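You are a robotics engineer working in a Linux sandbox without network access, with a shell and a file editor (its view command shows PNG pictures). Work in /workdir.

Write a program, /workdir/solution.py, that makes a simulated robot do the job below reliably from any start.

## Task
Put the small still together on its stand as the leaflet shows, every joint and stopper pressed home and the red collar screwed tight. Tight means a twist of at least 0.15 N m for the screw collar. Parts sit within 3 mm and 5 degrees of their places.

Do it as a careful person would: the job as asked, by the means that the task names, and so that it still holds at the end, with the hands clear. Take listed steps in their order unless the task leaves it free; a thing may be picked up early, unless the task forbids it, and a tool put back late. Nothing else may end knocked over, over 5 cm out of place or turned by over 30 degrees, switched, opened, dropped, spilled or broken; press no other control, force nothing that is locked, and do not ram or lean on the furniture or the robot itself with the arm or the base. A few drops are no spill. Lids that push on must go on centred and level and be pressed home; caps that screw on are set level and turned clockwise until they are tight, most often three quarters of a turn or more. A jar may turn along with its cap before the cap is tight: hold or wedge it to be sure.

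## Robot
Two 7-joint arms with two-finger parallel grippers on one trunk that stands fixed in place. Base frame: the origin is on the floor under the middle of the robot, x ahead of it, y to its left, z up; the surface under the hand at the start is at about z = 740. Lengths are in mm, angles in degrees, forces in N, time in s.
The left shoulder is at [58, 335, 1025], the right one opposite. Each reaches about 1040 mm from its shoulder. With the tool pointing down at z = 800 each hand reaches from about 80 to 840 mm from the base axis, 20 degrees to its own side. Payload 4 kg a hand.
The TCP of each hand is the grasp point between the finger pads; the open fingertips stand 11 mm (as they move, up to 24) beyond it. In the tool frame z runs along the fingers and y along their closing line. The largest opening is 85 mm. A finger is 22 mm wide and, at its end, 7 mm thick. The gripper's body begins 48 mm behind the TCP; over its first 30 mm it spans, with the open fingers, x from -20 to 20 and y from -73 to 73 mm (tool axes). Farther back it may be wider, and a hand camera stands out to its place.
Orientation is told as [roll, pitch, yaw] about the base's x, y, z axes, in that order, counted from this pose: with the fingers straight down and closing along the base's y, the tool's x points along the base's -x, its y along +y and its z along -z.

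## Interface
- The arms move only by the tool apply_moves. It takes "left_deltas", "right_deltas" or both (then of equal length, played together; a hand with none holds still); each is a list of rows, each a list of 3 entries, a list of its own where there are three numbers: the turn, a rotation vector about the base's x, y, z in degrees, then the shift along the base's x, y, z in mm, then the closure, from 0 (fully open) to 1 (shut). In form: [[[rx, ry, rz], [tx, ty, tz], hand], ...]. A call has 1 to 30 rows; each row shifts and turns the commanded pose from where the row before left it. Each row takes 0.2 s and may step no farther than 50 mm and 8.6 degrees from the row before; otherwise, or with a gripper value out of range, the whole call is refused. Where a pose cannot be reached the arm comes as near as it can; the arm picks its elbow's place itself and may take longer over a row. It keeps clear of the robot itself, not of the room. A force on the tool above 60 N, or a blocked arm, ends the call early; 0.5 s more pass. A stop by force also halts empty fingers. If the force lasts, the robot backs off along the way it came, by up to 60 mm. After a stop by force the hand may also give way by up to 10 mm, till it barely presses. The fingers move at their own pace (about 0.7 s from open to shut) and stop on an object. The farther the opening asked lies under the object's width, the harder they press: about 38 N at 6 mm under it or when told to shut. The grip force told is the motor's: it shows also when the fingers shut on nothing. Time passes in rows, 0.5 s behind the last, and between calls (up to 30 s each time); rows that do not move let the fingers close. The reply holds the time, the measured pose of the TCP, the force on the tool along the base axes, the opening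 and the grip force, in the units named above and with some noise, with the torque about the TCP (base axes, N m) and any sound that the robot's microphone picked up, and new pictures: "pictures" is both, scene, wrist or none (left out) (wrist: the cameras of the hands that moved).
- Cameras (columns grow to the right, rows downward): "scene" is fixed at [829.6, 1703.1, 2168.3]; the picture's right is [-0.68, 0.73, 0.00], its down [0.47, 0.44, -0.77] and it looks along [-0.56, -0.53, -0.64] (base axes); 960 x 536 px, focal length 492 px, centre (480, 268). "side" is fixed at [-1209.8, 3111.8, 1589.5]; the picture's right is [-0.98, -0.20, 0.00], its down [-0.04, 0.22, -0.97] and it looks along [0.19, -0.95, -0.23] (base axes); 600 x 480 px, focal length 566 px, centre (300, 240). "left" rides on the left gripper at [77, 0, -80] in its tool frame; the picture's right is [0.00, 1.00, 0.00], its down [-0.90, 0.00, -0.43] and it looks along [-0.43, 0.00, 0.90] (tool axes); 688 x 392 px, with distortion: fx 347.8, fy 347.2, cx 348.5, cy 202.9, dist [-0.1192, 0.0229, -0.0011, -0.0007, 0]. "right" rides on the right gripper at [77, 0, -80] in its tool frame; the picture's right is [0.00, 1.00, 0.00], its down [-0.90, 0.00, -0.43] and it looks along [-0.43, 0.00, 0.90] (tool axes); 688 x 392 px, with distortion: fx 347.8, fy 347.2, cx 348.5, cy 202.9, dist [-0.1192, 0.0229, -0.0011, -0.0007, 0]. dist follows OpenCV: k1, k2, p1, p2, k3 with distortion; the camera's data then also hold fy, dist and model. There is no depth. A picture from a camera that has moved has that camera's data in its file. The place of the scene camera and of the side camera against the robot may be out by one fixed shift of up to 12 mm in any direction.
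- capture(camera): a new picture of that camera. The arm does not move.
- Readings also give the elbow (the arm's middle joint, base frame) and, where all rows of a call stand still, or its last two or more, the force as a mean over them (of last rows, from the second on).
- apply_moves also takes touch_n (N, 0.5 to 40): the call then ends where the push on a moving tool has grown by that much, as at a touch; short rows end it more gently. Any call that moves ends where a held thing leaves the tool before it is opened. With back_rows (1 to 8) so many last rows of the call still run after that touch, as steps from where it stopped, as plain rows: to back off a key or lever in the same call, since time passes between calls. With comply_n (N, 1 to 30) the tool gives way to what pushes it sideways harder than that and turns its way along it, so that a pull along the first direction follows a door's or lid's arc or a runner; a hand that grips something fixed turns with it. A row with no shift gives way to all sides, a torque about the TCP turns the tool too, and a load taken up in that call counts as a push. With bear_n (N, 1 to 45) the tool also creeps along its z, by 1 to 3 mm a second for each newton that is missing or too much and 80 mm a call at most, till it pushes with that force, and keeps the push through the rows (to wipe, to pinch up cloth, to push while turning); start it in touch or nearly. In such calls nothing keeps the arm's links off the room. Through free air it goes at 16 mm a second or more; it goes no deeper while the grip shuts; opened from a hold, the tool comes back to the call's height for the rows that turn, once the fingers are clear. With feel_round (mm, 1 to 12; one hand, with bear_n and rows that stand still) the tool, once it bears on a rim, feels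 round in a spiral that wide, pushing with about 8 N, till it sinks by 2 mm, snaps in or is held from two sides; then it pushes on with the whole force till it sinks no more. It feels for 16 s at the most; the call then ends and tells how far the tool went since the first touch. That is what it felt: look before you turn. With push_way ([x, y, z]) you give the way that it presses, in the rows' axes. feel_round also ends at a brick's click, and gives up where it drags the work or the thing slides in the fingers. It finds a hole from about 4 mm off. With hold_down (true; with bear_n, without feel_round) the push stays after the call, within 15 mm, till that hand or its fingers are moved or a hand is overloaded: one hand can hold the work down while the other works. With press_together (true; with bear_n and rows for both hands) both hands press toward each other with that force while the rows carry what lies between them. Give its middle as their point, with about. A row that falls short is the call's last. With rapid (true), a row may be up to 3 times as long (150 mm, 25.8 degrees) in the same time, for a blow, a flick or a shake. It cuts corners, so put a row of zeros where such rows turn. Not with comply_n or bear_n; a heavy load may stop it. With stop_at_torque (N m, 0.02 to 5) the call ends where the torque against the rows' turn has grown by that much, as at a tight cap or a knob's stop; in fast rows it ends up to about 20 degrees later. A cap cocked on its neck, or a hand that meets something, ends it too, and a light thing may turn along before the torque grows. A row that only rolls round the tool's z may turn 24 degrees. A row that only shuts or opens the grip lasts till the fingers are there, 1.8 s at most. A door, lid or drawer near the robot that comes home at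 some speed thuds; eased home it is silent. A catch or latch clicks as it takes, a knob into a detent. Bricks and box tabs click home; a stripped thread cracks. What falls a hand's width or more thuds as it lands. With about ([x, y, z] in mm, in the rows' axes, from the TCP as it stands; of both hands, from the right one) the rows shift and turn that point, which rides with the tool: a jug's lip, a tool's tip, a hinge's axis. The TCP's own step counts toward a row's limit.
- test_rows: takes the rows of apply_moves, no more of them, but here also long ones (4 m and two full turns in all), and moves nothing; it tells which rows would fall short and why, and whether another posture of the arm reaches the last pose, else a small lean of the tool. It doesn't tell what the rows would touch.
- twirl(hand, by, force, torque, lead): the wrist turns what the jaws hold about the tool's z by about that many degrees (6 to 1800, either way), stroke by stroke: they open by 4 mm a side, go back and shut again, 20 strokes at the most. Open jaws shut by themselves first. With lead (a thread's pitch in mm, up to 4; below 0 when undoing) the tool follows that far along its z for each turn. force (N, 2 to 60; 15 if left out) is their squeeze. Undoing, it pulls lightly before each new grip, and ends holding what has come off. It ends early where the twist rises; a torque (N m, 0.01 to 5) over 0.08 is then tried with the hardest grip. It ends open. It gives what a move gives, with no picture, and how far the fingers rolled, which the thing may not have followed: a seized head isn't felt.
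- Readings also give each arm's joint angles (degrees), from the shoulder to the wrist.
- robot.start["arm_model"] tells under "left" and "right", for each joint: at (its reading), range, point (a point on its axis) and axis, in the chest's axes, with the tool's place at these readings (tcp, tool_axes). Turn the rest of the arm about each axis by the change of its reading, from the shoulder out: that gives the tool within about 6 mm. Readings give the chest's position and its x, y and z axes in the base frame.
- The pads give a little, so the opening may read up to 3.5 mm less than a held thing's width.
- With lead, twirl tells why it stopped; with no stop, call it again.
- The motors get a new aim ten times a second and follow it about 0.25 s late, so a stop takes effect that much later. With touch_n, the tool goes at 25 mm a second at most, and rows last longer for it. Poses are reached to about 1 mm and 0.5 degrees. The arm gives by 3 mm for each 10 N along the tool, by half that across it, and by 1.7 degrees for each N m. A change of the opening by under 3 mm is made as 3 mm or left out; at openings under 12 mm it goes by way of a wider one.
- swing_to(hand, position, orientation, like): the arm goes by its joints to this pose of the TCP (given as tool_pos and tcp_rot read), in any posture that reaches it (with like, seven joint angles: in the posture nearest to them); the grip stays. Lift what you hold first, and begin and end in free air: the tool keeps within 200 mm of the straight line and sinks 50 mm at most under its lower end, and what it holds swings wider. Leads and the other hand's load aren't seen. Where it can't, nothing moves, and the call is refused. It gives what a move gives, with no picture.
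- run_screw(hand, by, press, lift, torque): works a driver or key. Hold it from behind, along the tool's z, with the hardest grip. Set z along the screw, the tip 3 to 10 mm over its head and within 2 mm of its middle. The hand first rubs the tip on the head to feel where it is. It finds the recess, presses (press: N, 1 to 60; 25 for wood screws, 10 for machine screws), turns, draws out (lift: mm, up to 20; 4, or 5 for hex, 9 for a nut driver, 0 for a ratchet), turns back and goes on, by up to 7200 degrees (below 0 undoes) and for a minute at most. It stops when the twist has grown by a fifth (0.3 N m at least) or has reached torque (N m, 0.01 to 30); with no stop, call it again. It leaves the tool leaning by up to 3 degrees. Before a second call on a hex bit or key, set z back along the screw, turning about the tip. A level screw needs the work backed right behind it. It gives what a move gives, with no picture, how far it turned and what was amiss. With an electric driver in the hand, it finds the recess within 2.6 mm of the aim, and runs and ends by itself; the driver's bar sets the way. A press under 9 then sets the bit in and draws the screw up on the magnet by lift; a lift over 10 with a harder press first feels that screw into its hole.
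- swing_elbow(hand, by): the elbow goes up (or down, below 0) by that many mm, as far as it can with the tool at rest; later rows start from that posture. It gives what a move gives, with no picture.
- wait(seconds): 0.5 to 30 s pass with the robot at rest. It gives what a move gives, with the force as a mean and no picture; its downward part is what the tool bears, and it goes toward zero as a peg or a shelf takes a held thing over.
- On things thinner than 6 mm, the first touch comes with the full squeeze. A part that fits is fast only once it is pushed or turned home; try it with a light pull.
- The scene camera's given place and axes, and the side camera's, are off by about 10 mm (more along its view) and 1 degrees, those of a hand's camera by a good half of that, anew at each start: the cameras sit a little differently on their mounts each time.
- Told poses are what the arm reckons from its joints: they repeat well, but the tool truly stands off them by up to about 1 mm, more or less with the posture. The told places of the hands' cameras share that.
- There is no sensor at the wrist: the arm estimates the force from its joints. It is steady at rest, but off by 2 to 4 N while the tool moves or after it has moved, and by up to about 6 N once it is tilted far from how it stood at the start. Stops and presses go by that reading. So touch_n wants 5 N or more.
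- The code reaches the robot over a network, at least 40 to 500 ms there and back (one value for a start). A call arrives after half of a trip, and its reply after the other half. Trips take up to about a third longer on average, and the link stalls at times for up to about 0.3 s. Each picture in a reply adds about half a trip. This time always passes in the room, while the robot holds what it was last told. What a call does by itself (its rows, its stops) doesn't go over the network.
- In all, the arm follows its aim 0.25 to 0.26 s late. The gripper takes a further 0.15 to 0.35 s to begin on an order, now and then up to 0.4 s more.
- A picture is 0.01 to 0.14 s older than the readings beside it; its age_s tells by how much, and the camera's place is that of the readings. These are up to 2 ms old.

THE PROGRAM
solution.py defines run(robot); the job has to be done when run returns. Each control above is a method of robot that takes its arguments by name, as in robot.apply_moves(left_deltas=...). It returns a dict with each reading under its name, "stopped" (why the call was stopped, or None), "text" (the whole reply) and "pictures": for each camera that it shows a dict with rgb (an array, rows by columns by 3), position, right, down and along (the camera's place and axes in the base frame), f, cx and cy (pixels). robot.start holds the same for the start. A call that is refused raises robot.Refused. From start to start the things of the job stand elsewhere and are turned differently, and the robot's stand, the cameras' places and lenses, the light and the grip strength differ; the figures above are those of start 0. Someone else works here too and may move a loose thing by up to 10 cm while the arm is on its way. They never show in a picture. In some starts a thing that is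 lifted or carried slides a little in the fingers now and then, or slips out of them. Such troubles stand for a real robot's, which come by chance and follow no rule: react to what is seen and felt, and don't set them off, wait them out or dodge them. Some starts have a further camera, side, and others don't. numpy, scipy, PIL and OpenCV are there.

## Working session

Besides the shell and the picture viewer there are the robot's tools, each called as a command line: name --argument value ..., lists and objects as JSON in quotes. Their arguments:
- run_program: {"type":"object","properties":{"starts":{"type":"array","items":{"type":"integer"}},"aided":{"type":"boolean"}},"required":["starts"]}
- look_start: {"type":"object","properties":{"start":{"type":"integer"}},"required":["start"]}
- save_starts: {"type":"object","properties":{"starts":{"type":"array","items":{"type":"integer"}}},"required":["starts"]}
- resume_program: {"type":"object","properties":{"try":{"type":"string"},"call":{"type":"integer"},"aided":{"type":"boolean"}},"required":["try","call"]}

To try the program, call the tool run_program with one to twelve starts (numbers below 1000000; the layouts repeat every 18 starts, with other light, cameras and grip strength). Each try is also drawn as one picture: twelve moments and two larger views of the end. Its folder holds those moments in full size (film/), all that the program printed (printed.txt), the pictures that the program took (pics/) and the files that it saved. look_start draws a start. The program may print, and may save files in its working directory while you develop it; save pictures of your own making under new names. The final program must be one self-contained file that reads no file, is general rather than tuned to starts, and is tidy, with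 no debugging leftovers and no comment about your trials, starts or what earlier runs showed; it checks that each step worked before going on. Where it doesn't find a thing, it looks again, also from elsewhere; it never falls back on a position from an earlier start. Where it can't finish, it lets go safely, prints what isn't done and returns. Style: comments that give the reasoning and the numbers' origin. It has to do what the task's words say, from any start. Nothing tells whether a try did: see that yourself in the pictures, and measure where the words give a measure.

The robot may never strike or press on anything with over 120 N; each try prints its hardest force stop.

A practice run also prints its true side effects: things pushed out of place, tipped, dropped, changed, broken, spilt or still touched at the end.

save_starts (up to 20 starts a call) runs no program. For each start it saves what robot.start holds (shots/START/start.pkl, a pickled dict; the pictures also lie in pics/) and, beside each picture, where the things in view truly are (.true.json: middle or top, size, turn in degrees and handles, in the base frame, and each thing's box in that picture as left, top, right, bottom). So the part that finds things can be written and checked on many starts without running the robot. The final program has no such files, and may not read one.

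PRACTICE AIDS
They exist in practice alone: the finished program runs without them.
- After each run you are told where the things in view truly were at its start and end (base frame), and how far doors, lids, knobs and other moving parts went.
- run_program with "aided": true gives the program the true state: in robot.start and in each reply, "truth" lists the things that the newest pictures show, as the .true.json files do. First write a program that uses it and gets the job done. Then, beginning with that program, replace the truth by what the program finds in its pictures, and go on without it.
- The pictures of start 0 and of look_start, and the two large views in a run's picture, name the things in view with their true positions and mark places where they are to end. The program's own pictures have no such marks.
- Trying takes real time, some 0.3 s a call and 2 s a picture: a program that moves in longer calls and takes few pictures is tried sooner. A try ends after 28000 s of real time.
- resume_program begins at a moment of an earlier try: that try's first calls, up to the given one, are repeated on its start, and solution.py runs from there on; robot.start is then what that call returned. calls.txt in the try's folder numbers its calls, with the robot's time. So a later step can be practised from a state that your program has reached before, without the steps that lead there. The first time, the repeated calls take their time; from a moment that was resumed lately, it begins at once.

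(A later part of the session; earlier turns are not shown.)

run_program --starts '[323,324,325,326,327,328,329,330,331,332]'

```text
start 323: the program ran to its end; ended at 2631 s after 1073 calls; force stops 0; side effects: none; picture: runs/027_start323/film.png
truly, at the start (base frame, mm): heating block middle [658.0, 494.0, 760.0], turned -119.0 degrees; boiling flask middle [540.0, 362.0, 781.0], turned -87.0 degrees; copper gauze roll middle [754.0, 446.0, 788.0], turned -88.0 degrees; lagging sleeve middle [925.0, 481.0, 772.0], turned 152.0 degrees; cork mat middle [775.0, 56.0, 744.0], turned -107.0 degrees; cooling block middle [477.0, 20.0, 759.0], turned -178.0 degrees; graduated receiver middle [876.0, -380.0, 774.0], turned -154.0 degrees; sealing bush middle [722.0, -174.0, 773.0], turned -89.0 degrees; stem thermometer middle [723.0, -274.0, 796.0], turned -89.0 degrees; fractionating column middle [621.0, 289.0, 755.0], turned 25.0 degrees; vent adaptor middle [498.0, -279.0, 751.0], turned 66.0 degrees; coil condenser middle [721.0, -382.0, 753.0], turned -100.0 degrees; drying tube middle [568.0, -331.0, 751.0], turned -91.0 degrees; vent plug middle [754.0, 138.0, 749.0], turned -37.0 degrees; still bridge middle [769.0, 380.0, 777.0], turned -6.0 degrees; screw collar middle [723.0, -224.0, 777.0], turned -89.0 degrees
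truly, at the end (base frame, mm): heating block middle [645.0, 173.0, 782.0], turned -119.0 degrees; boiling flask middle [645.0, 173.0, 817.0], turned -87.0 degrees; lagging sleeve middle [646.0, 171.0, 897.0], turned 152.0 degrees; cork mat middle [645.0, 52.0, 766.0], turned -106.0 degrees; cooling block middle [645.0, 53.0, 789.0], turned -172.0 degrees; graduated receiver middle [646.0, 52.0, 818.0], turned -62.0 degrees; stem thermometer middle [645.0, 170.0, 1055.0], turned -45.0 degrees; fractionating column middle [645.0, 172.0, 913.0], turned -150.0 degrees; vent adaptor middle [646.0, 31.0, 861.0], turned -89.0 degrees; coil condenser middle [653.0, 52.0, 926.0], turned -88.0 degrees; drying tube middle [646.0, 7.0, 907.0], turned -92.0 degrees; vent plug middle [646.0, 6.0, 943.0], turned -86.0 degrees; still bridge middle [645.0, 111.0, 1000.0], turned -90.0 degrees; screw collar middle [645.0, 171.0, 1041.0], turned -93.0 degrees; joint stopper middle [645.0, 51.0, 1017.0], turned -83.0 degrees
The still is built.

start 324: the program ran to its end; ended at 2373 s after 1021 calls; force stops 0; side effects: none; picture: runs/027_start324/film.png
truly, at the start (base frame, mm): heating block middle [490.0, 261.0, 760.0], turned -61.0 degrees; boiling flask middle [394.0, 89.0, 781.0], turned -167.0 degrees; copper gauze roll middle [655.0, 357.0, 788.0], turned -90.0 degrees; lagging sleeve middle [445.0, 388.0, 772.0], turned -128.0 degrees; cork mat middle [464.0, -322.0, 744.0], turned 90.0 degrees; cooling block middle [649.0, 62.0, 759.0], turned -50.0 degrees; graduated receiver middle [448.0, -227.0, 774.0], turned -18.0 degrees; sealing bush middle [637.0, -264.0, 773.0], turned -95.0 degrees; stem thermometer middle [629.0, -363.0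, 796.0], turned -95.0 degrees; fractionating column middle [607.0, 213.0, 755.0], turned -85.0 degrees; vent adaptor middle [498.0, -10.0, 770.0], turned 8.0 degrees; coil condenser middle [524.0, -450.0, 753.0], turned -36.0 degrees; drying tube middle [757.0, -388.0, 751.0], turned -37.0 degrees; vent plug middle [694.0, -84.0, 749.0], turned -67.0 degrees; still bridge middle [756.0, 270.0, 752.0], turned 11.0 degrees; screw collar middle [633.0, -314.0, 777.0], turned -95.0 degrees
truly, at the end (base frame, mm): heating block middle [545.0, 72.0, 782.0], turned -63.0 degrees; boiling flask middle [545.0, 71.0, 817.0], turned -169.0 degrees; copper gauze roll middle [546.0, 71.0, 910.0], turned -111.0 degrees; lagging sleeve middle [544.0, 70.0, 897.0], turned -126.0 degrees; cork mat middle [545.0, -48.0, 766.0], turned 90.0 degrees; cooling block middle [545.0, -48.0, 789.0], turned -54.0 degrees; graduated receiver middle [545.0, -48.0, 818.0], turned 176.0 degrees; stem thermometer middle [546.0, 70.0, 1055.0], turned -123.0 degrees; fractionating column middle [545.0, 71.0, 913.0], turned 75.0 degrees; vent adaptor middle [545.0, -70.0, 861.0], turned -91.0 degrees; coil condenser middle [552.0, -49.0, 926.0], turned -88.0 degrees; drying tube middle [544.0, -94.0, 907.0], turned -91.0 degrees; vent plug middle [544.0, -94.0, 943.0], turned -111.0 degrees; still bridge middle [545.0, 10.0, 1000.0], turned -90.0 degrees; screw collar middle [545.0, 70.0, 1041.0], turned -166.0 degrees; joint stopper middle [546.0, -50.0, 1018.0], turned 153.0 degrees
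The still is built.

start 325: the program ran to its end; ended at 2343 s after 1059 calls; force stops 0; side effects: none; picture: runs/027_start325/film.png
truly, at the start (base frame, mm): heating block middle [613.0, 579.0, 760.0], turned -149.0 degrees; boiling flask middle [479.0, 345.0, 781.0], turned 82.0 degrees; copper gauze roll middle [681.0, 293.0, 788.0], turned -92.0 degrees; lagging sleeve middle [465.0, 196.0, 772.0], turned -40.0 degrees; cork mat middle [520.0, -166.0, 744.0], turned -37.0 degrees; cooling block middle [505.0, -28.0, 759.0], turned 15.0 degrees; graduated receiver middle [703.0, -63.0, 774.0], turned -144.0 degrees; sealing bush middle [629.0, -226.0, 773.0], turned -92.0 degrees; stem thermometer middle [626.0, -326.0, 796.0], turned -92.0 degrees; fractionating column middle [805.0, 400.0, 755.0], turned -77.0 degrees; vent adaptor middle [756.0, -171.0, 751.0], turned -137.0 degrees; coil condenser middle [658.0, -455.0, 753.0], turned -118.0 degrees; drying tube middle [526.0, -371.0, 751.0], turned 16.0 degrees; vent plug middle [533.0, -189.0, 757.0], turned -109.0 degrees; still bridge middle [465.0, 497.0, 752.0], turned 16.0 degrees; screw collar middle [627.0, -276.0, 777.0], turned -92.0 degrees
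truly, at the end (base frame, mm): heating block middle [595.0, 123.0, 782.0], turned -149.0 degrees; boiling flask middle [595.0, 123.0, 817.0], turned 81.0 degrees; copper gauze roll middle [597.0, 121.0, 910.0], turned -69.0 degrees; lagging sleeve middle [595.0, 122.0, 897.0], turned -42.0 degrees; cork mat middle [595.0, 2.0, 766.0], turned -38.0 degrees; cooling block middle [595.0, 2.0, 789.0], turned 17.0 degrees; graduated receiver middle [595.0, 2.0, 818.0], turned -128.0 degrees; stem thermometer middle [596.0, 120.0, 1055.0], turned -32.0 degrees; fractionating column middle [595.0, 122.0, 913.0], turned 88.0 degrees; vent adaptor middle [596.0, -20.0, 861.0], turned -88.0 degrees; coil condenser middle [602.0, 1.0, 926.0], turned -88.0 degrees; drying tube middle [597.0, -44.0, 907.0], turned -104.0 degrees; vent plug middle [596.0, -44.0, 943.0], turned -143.0 degrees; still bridge middle [595.0, 61.0, 1000.0], turned -90.0 degrees; screw collar middle [595.0, 120.0, 1041.0], turned -129.0 degrees; joint stopper middle [595.0, 0.0, 1017.0], turned 127.0 degrees
The still is built.

start 326: the program ran to its end; ended at 2276 s after 1011 calls; force stops 0; side effects: none; picture: runs/027_start326/film.png
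truly, at the start (base frame, mm): heating block middle [354.0, 195.0, 760.0], turned 7.0 degrees; boiling flask middle [722.0, 237.0, 781.0], turned -114.0 degrees; copper gauze roll middle [625.0, 314.0, 788.0], turned -85.0 degrees; lagging sleeve middle [492.0, 446.0, 772.0], turned 140.0 degrees; cork mat middle [415.0, -121.0, 744.0], turned 146.0 degrees; cooling block middle [439.0, -2.0, 759.0], turned 50.0 degrees; graduated receiver middle [834.0, -290.0, 774.0], turned 176.0 degrees; sealing bush middle [632.0, -274.0, 773.0], turned -93.0 degrees; stem thermometer middle [627.0, -374.0, 796.0], turned -93.0 degrees; fractionating column middle [542.0, 324.0, 755.0], turned 81.0 degrees; vent adaptor middle [652.0, -73.0, 751.0], turned 145.0 degrees; coil condenser middle [386.0, -281.0, 753.0], turned -104.0 degrees; drying tube middle [562.0, -389.0, 751.0], turned -71.0 degrees; vent plug middle [612.0, 30.0, 749.0], turned -17.0 degrees; still bridge middle [332.0, 314.0, 752.0], turned -169.0 degrees; screw collar middle [630.0, -324.0, 777.0], turned -93.0 degrees
truly, at the end (base frame, mm): heating block middle [545.0, 72.0, 782.0], turned 7.0 degrees; boiling flask middle [544.0, 73.0, 817.0], turned -114.0 degrees; copper gauze roll middle [545.0, 70.0, 910.0], turned -77.0 degrees; lagging sleeve middle [544.0, 71.0, 897.0], turned 138.0 degrees; cork mat middle [545.0, -48.0, 766.0], turned 146.0 degrees; cooling block middle [545.0, -48.0, 789.0], turned 51.0 degrees; graduated receiver middle [545.0, -48.0, 818.0], turned -77.0 degrees; stem thermometer middle [545.0, 70.0, 1055.0], turned -123.0 degrees; fractionating column middle [544.0, 72.0, 913.0], turned -135.0 degrees; vent adaptor middle [546.0, -70.0, 861.0], turned -89.0 degrees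; coil condenser middle [553.0, -49.0, 926.0], turned -89.0 degrees; drying tube middle [546.0, -94.0, 907.0], turned -76.0 degrees; vent plug middle [546.0, -94.0, 943.0], turned -124.0 degrees; still bridge middle [545.0, 11.0, 1000.0], turned -89.0 degrees; screw collar middle [544.0, 71.0, 1041.0], turned -178.0 degrees; joint stopper middle [545.0, -49.0, 1017.0], turned -172.0 degrees
The still is built.

start 327: the program ran to its end; ended at 2539 s after 1089 calls; force stops 0; side effects: none; picture: runs/027_start327/film.png
truly, at the start (base frame, mm): heating block middle [458.0, 127.0, 760.0], turned 80.0 degrees; boiling flask middle [488.0, 244.0, 781.0], turned 95.0 degrees; copper gauze roll middle [655.0, 257.0, 788.0], turned -90.0 degrees; lagging sleeve middle [583.0, 105.0, 772.0], turned -85.0 degrees; cork mat middle [782.0, -580.0, 744.0], turned 11.0 degrees; cooling block middle [449.0, -508.0, 759.0], turned -69.0 degrees; graduated receiver middle [573.0, -423.0, 774.0], turned -127.0 degrees; sealing bush middle [650.0, -376.0, 773.0], turned -94.0 degrees; stem thermometer middle [643.0, -476.0, 796.0], turned -94.0 degrees; fractionating column middle [712.0, 420.0, 755.0], turned -23.0 degrees; vent adaptor middle [618.0, -578.0, 751.0], turned 65.0 degrees; coil condenser middle [384.0, -161.0, 753.0], turned 100.0 degrees; drying tube middle [614.0, -155.0, 751.0], turned -112.0 degrees; vent plug middle [581.0, -329.0, 749.0], turned -66.0 degrees; still bridge middle [802.0, 232.0, 752.0], turned -107.0 degrees; screw collar middle [646.0, -426.0, 777.0], turned -94.0 degrees
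truly, at the end (base frame, mm): heating block middle [545.0, -28.0, 782.0], turned 63.0 degrees; boiling flask middle [545.0, -28.0, 817.0], turned 95.0 degrees; copper gauze roll middle [546.0, -30.0, 910.0], turned -82.0 degrees; lagging sleeve middle [545.0, -29.0, 897.0], turned -87.0 degrees; cork mat middle [545.0, -148.0, 766.0], turned 13.0 degrees; cooling block middle [545.0, -148.0, 789.0], turned 89.0 degrees; graduated receiver middle [545.0, -148.0, 818.0], turned -56.0 degrees; stem thermometer middle [546.0, -29.0, 1055.0], turned -64.0 degrees; fractionating column middle [546.0, -28.0, 913.0], turned 104.0 degrees; vent adaptor middle [545.0, -170.0, 861.0], turned -90.0 degrees; coil condenser middle [552.0, -149.0, 926.0], turned -92.0 degrees; drying tube middle [545.0, -194.0, 907.0], turned -108.0 degrees; vent plug middle [545.0, -194.0, 943.0], turned -69.0 degrees; still bridge middle [545.0, -89.0, 1000.0], turned -90.0 degrees; screw collar middle [546.0, -30.0, 1041.0], turned 157.0 degrees; joint stopper middle [545.0, -150.0, 1017.0], turned 96.0 degrees
The still is built.

start 328: the program ran to its end; ended at 2797 s after 1055 calls; force stops 0; side effects: none; picture: runs/027_start328/film.png
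truly, at the start (base frame, mm): heating block middle [387.0, 31.0, 760.0], turned -123.0 degrees; boiling flask middle [465.0, 537.0, 781.0], turned -180.0 degrees; copper gauze roll middle [677.0, 380.0, 788.0], turned -92.0 degrees; lagging sleeve middle [678.0, 571.0, 772.0], turned 132.0 degrees; cork mat middle [486.0, -349.0, 744.0], turned 73.0 degrees; cooling block middle [695.0, 11.0, 759.0], turned 13.0 degrees; graduated receiver middle [687.0, -419.0, 774.0], turned -130.0 degrees; sealing bush middle [627.0, -206.0, 773.0], turned -92.0 degrees; stem thermometer middle [624.0, -306.0, 796.0], turned -92.0 degrees; fractionating column middle [526.0, 459.0, 755.0], turned -177.0 degrees; vent adaptor middle [668.0, 118.0, 751.0], turned -137.0 degrees; coil condenser middle [733.0, -194.0, 794.0], turned 133.0 degrees; drying tube middle [531.0, -216.0, 751.0], turned 4.0 degrees; vent plug middle [617.0, 41.0, 749.0], turned 137.0 degrees; still bridge middle [409.0, 164.0, 752.0], turned 167.0 degrees; screw collar middle [625.0, -256.0, 777.0], turned -92.0 degrees
truly, at the end (base frame, mm): heating block middle [545.0, 122.0, 782.0], turned -122.0 degrees; boiling flask middle [545.0, 123.0, 817.0], turned -179.0 degrees; lagging sleeve middle [545.0, 121.0, 897.0], turned 132.0 degrees; cork mat middle [545.0, 2.0, 766.0], turned 74.0 degrees; cooling block middle [545.0, 2.0, 789.0], turned 18.0 degrees; graduated receiver middle [545.0, 2.0, 818.0], turned 6.0 degrees; stem thermometer middle [545.0, 120.0, 1055.0], turned -92.0 degrees; fractionating column middle [545.0, 122.0, 913.0], turned 91.0 degrees; vent adaptor middle [545.0, -20.0, 861.0], turned -90.0 degrees; coil condenser middle [552.0, 1.0, 926.0], turned -89.0 degrees;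 drying tube middle [545.0, -44.0, 907.0], turned -91.0 degrees; vent plug middle [545.0, -44.0, 943.0], turned -84.0 degrees; still bridge middle [545.0, 61.0, 1000.0], turned -90.0 degrees; screw collar middle [545.0, 120.0, 1041.0], turned -149.0 degrees; joint stopper middle [545.0, 0.0, 1017.0], turned -161.0 degrees
The still is built.

start 329: the program ran to its end; ended at 2362 s after 1049 calls; force stops 0; side effects: none; picture: runs/027_start329/film.png
truly, at the start (base frame, mm): heating block middle [499.0, 104.0, 760.0], turned 22.0 degrees; boiling flask middle [594.0, 300.0, 781.0], turned -49.0 degrees; copper gauze roll middle [678.0, 458.0, 788.0], turned -84.0 degrees; lagging sleeve middle [509.0, 448.0, 772.0], turned 71.0 degrees; cork mat middle [491.0, -172.0, 744.0], turned -115.0 degrees; cooling block middle [480.0, -41.0, 759.0], turned 12.0 degrees; graduated receiver middle [582.0, -369.0, 774.0], turned -56.0 degrees; sealing bush middle [698.0, -226.0, 773.0], turned -87.0 degrees; stem thermometer middle [704.0, -326.0, 796.0], turned -87.0 degrees; fractionating column middle [733.0, 160.0, 755.0], turned -107.0 degrees; vent adaptor middle [870.0, -281.0, 751.0], turned 94.0 degrees; coil condenser middle [620.0, -95.0, 754.0], turned 121.0 degrees; drying tube middle [704.0, -429.0, 751.0], turned 106.0 degrees; vent plug middle [642.0, -378.0, 749.0], turned -109.0 degrees; still bridge middle [655.0, 166.0, 777.0], turned -89.0 degrees; screw collar middle [701.0, -276.0, 777.0], turned -87.0 degrees
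truly, at the end (base frame, mm): heating block middle [595.0, 123.0, 782.0], turned 23.0 degrees; boiling flask middle [595.0, 123.0, 817.0], turned -48.0 degrees; copper gauze roll middle [596.0, 123.0, 910.0], turned -93.0 degrees; lagging sleeve middle [596.0, 121.0, 897.0], turned 73.0 degrees; cork mat middle [595.0, 3.0, 766.0], turned -114.0 degrees; cooling block middle [595.0, 3.0, 789.0], turned 20.0 degrees; graduated receiver middle [595.0, 3.0, 818.0], turned 18.0 degrees; stem thermometer middle [595.0, 121.0, 1055.0], turned -87.0 degrees; fractionating column middle [595.0, 122.0, 913.0], turned 91.0 degrees; vent adaptor middle [595.0, -19.0, 861.0], turned -90.0 degrees; coil condenser middle [601.0, 2.0, 926.0], turned -89.0 degrees; drying tube middle [594.0, -43.0, 907.0], turned -105.0 degrees; vent plug middle [594.0, -44.0, 943.0], turned -77.0 degrees; still bridge middle [594.0, 61.0, 1000.0], turned -91.0 degrees; screw collar middle [595.0, 120.0, 1041.0], turned -139.0 degrees; joint stopper middle [594.0, 1.0, 1017.0], turned -116.0 degrees
The still is built.

start 330: the program ran to its end; ended at 2671 s after 1011 calls; force stops 0; side effects: none; picture: runs/027_start330/film.png
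truly, at the start (base frame, mm): heating block middle [435.0, 56.0, 760.0], turned -132.0 degrees; boiling flask middle [513.0, 307.0, 781.0], turned 18.0 degrees; copper gauze roll middle [700.0, 372.0, 788.0], turned -80.0 degrees; lagging sleeve middle [805.0, 399.0, 772.0], turned 159.0 degrees; cork mat middle [520.0, -190.0, 744.0], turned 59.0 degrees; cooling block middle [433.0, -52.0, 759.0], turned -12.0 degrees; graduated receiver middle [478.0, -416.0, 774.0], turned 100.0 degrees; sealing bush middle [681.0, -198.0, 773.0], turned -84.0 degrees; stem thermometer middle [691.0, -298.0, 796.0], turned -84.0 degrees; fractionating column middle [649.0, 220.0, 755.0], turned -57.0 degrees; vent adaptor middle [633.0, -439.0, 751.0], turned -138.0 degrees; coil condenser middle [462.0, -274.0, 753.0], turned 143.0 degrees; drying tube middle [460.0, -176.0, 751.0], turned 39.0 degrees; vent plug middle [659.0, 3.0, 749.0], turned -165.0 degrees; still bridge middle [430.0, 189.0, 752.0], turned 148.0 degrees; screw collar middle [686.0, -248.0, 777.0], turned -84.0 degrees
truly, at the end (base frame, mm): heating block middle [595.0, 123.0, 782.0], turned -129.0 degrees; boiling flask middle [595.0, 123.0, 817.0], turned 18.0 degrees; copper gauze roll middle [597.0, 122.0, 910.0], turned -70.0 degrees; lagging sleeve middle [595.0, 122.0, 897.0], turned 153.0 degrees; cork mat middle [595.0, 2.0, 766.0], turned 62.0 degrees; cooling block middle [595.0, 3.0, 789.0], turned -10.0 degrees; graduated receiver middle [596.0, 3.0, 818.0], turned 178.0 degrees; stem thermometer middle [595.0, 120.0, 1055.0], turned -88.0 degrees; fractionating column middle [595.0, 122.0, 913.0], turned 105.0 degrees; vent adaptor middle [596.0, -19.0, 861.0], turned -90.0 degrees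; coil condenser middle [602.0, 2.0, 926.0], turned -89.0 degrees; drying tube middle [596.0, -43.0, 907.0], turned -107.0 degrees; vent plug middle [596.0, -43.0, 943.0], turned -119.0 degrees; still bridge middle [596.0, 61.0, 1000.0], turned -90.0 degrees; screw collar middle [595.0, 121.0, 1041.0], turned -136.0 degrees; joint stopper middle [596.0, 1.0, 1017.0], turned -156.0 degrees
The still is built.

start 331: the program ran to its end; ended at 2382 s after 1027 calls; force stops 0; side effects: none; picture: runs/027_start331/film.png
truly, at the start (base frame, mm): heating block middle [739.0, 147.0, 760.0], turned 57.0 degrees; boiling flask middle [568.0, 512.0, 781.0], turned 12.0 degrees; copper gauze roll middle [747.0, 432.0, 788.0], turned -98.0 degrees; lagging sleeve middle [517.0, 146.0, 772.0], turned -7.0 degrees; cork mat middle [412.0, -215.0, 744.0], turned 58.0 degrees; cooling block middle [439.0, -377.0, 759.0], turned -12.0 degrees; graduated receiver middle [582.0, -161.0, 774.0], turned 36.0 degrees; sealing bush middle [672.0, -248.0, 773.0], turned -93.0 degrees; stem thermometer middle [667.0, -348.0, 796.0], turned -93.0 degrees; fractionating column middle [597.0, 350.0, 755.0], turned -138.0 degrees; vent adaptor middle [514.0, -79.0, 751.0], turned 85.0 degrees; coil condenser middle [881.0, -243.0, 753.0], turned -124.0 degrees; drying tube middle [499.0, -349.0, 751.0], turned 45.0 degrees; vent plug middle [512.0, -10.0, 749.0], turned -19.0 degrees; still bridge middle [727.0, -3.0, 752.0], turned -105.0 degrees; screw collar middle [670.0, -298.0, 777.0], turned -93.0 degrees
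truly, at the end (base frame, mm): heating block middle [595.0, 123.0, 782.0], turned 58.0 degrees; boiling flask middle [595.0, 123.0, 817.0], turned 12.0 degrees; lagging sleeve middle [595.0, 120.0, 897.0], turned -9.0 degrees; cork mat middle [595.0, 2.0, 766.0], turned 58.0 degrees; cooling block middle [595.0, 2.0, 789.0], turned -9.0 degrees; graduated receiver middle [596.0, 2.0, 818.0], turned 127.0 degrees; stem thermometer middle [595.0, 121.0, 1055.0], turned -93.0 degrees; fractionating column middle [595.0, 122.0, 913.0], turned 90.0 degrees; vent adaptor middle [596.0, -20.0, 861.0], turned -89.0 degrees; coil condenser middle [603.0, 1.0, 926.0], turned -89.0 degrees; drying tube middle [596.0, -44.0, 907.0], turned -105.0 degrees; vent plug middle [596.0, -44.0, 943.0], turned -97.0 degrees; still bridge middle [595.0, 61.0, 1000.0], turned -90.0 degrees; screw collar middle [595.0, 121.0, 1041.0], turned -98.0 degrees; joint stopper middle [596.0, 1.0, 1017.0], turned -87.0 degrees
The still is built.

start 332: the program ran to its end; ended at 2372 s after 1040 calls; force stops 0; side effects: none; picture: runs/027_start332/film.png
truly, at the start (base frame, mm): heating block middle [460.0, -107.0, 760.0], turned -153.0 degrees; boiling flask middle [732.0, 297.0, 781.0], turned -15.0 degrees; copper gauze roll middle [630.0, 375.0, 788.0], turned -89.0 degrees; lagging sleeve middle [499.0, 426.0, 772.0], turned -96.0 degrees; cork mat middle [405.0, -276.0, 744.0], turned -23.0 degrees; cooling block middle [823.0, -440.0, 759.0], turned -80.0 degrees; graduated receiver middle [672.0, -451.0, 774.0], turned -113.0 degrees; sealing bush middle [602.0, -277.0, 773.0], turned -90.0 degrees; stem thermometer middle [602.0, -377.0, 796.0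], turned -90.0 degrees; fractionating column middle [803.0, 355.0, 755.0], turned -92.0 degrees; vent adaptor middle [510.0, -448.0, 751.0], turned -107.0 degrees; coil condenser middle [555.0, -197.0, 794.0], turned 80.0 degrees; drying tube middle [625.0, -91.0, 751.0], turned -115.0 degrees; vent plug middle [402.0, -297.0, 757.0], turned 79.0 degrees; still bridge middle [455.0, 137.0, 752.0], turned -120.0 degrees; screw collar middle [602.0, -327.0, 777.0], turned -90.0 degrees
truly, at the end (base frame, mm): heating block middle [545.0, 72.0, 782.0], turned -152.0 degrees; boiling flask middle [545.0, 72.0, 817.0], turned -15.0 degrees; lagging sleeve middle [546.0, 71.0, 897.0], turned -93.0 degrees; cork mat middle [545.0, -48.0, 766.0], turned -24.0 degrees; cooling block middle [545.0, -48.0, 789.0], turned -78.0 degrees; graduated receiver middle [545.0, -48.0, 818.0], turned 10.0 degrees; stem thermometer middle [546.0, 70.0, 1055.0], turned -88.0 degrees; fractionating column middle [545.0, 71.0, 913.0], turned 75.0 degrees; vent adaptor middle [546.0, -69.0, 861.0], turned -89.0 degrees; coil condenser middle [552.0, -48.0, 926.0], turned -87.0 degrees; drying tube middle [547.0, -93.0, 907.0], turned -104.0 degrees; vent plug middle [547.0, -94.0, 943.0], turned -25.0 degrees; still bridge middle [545.0, 10.0, 1000.0], turned -89.0 degrees; screw collar middle [545.0, 70.0, 1041.0], turned -140.0 degrees; joint stopper middle [546.0, -50.0, 1017.0], turned -96.0 degrees
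The still is built.
```

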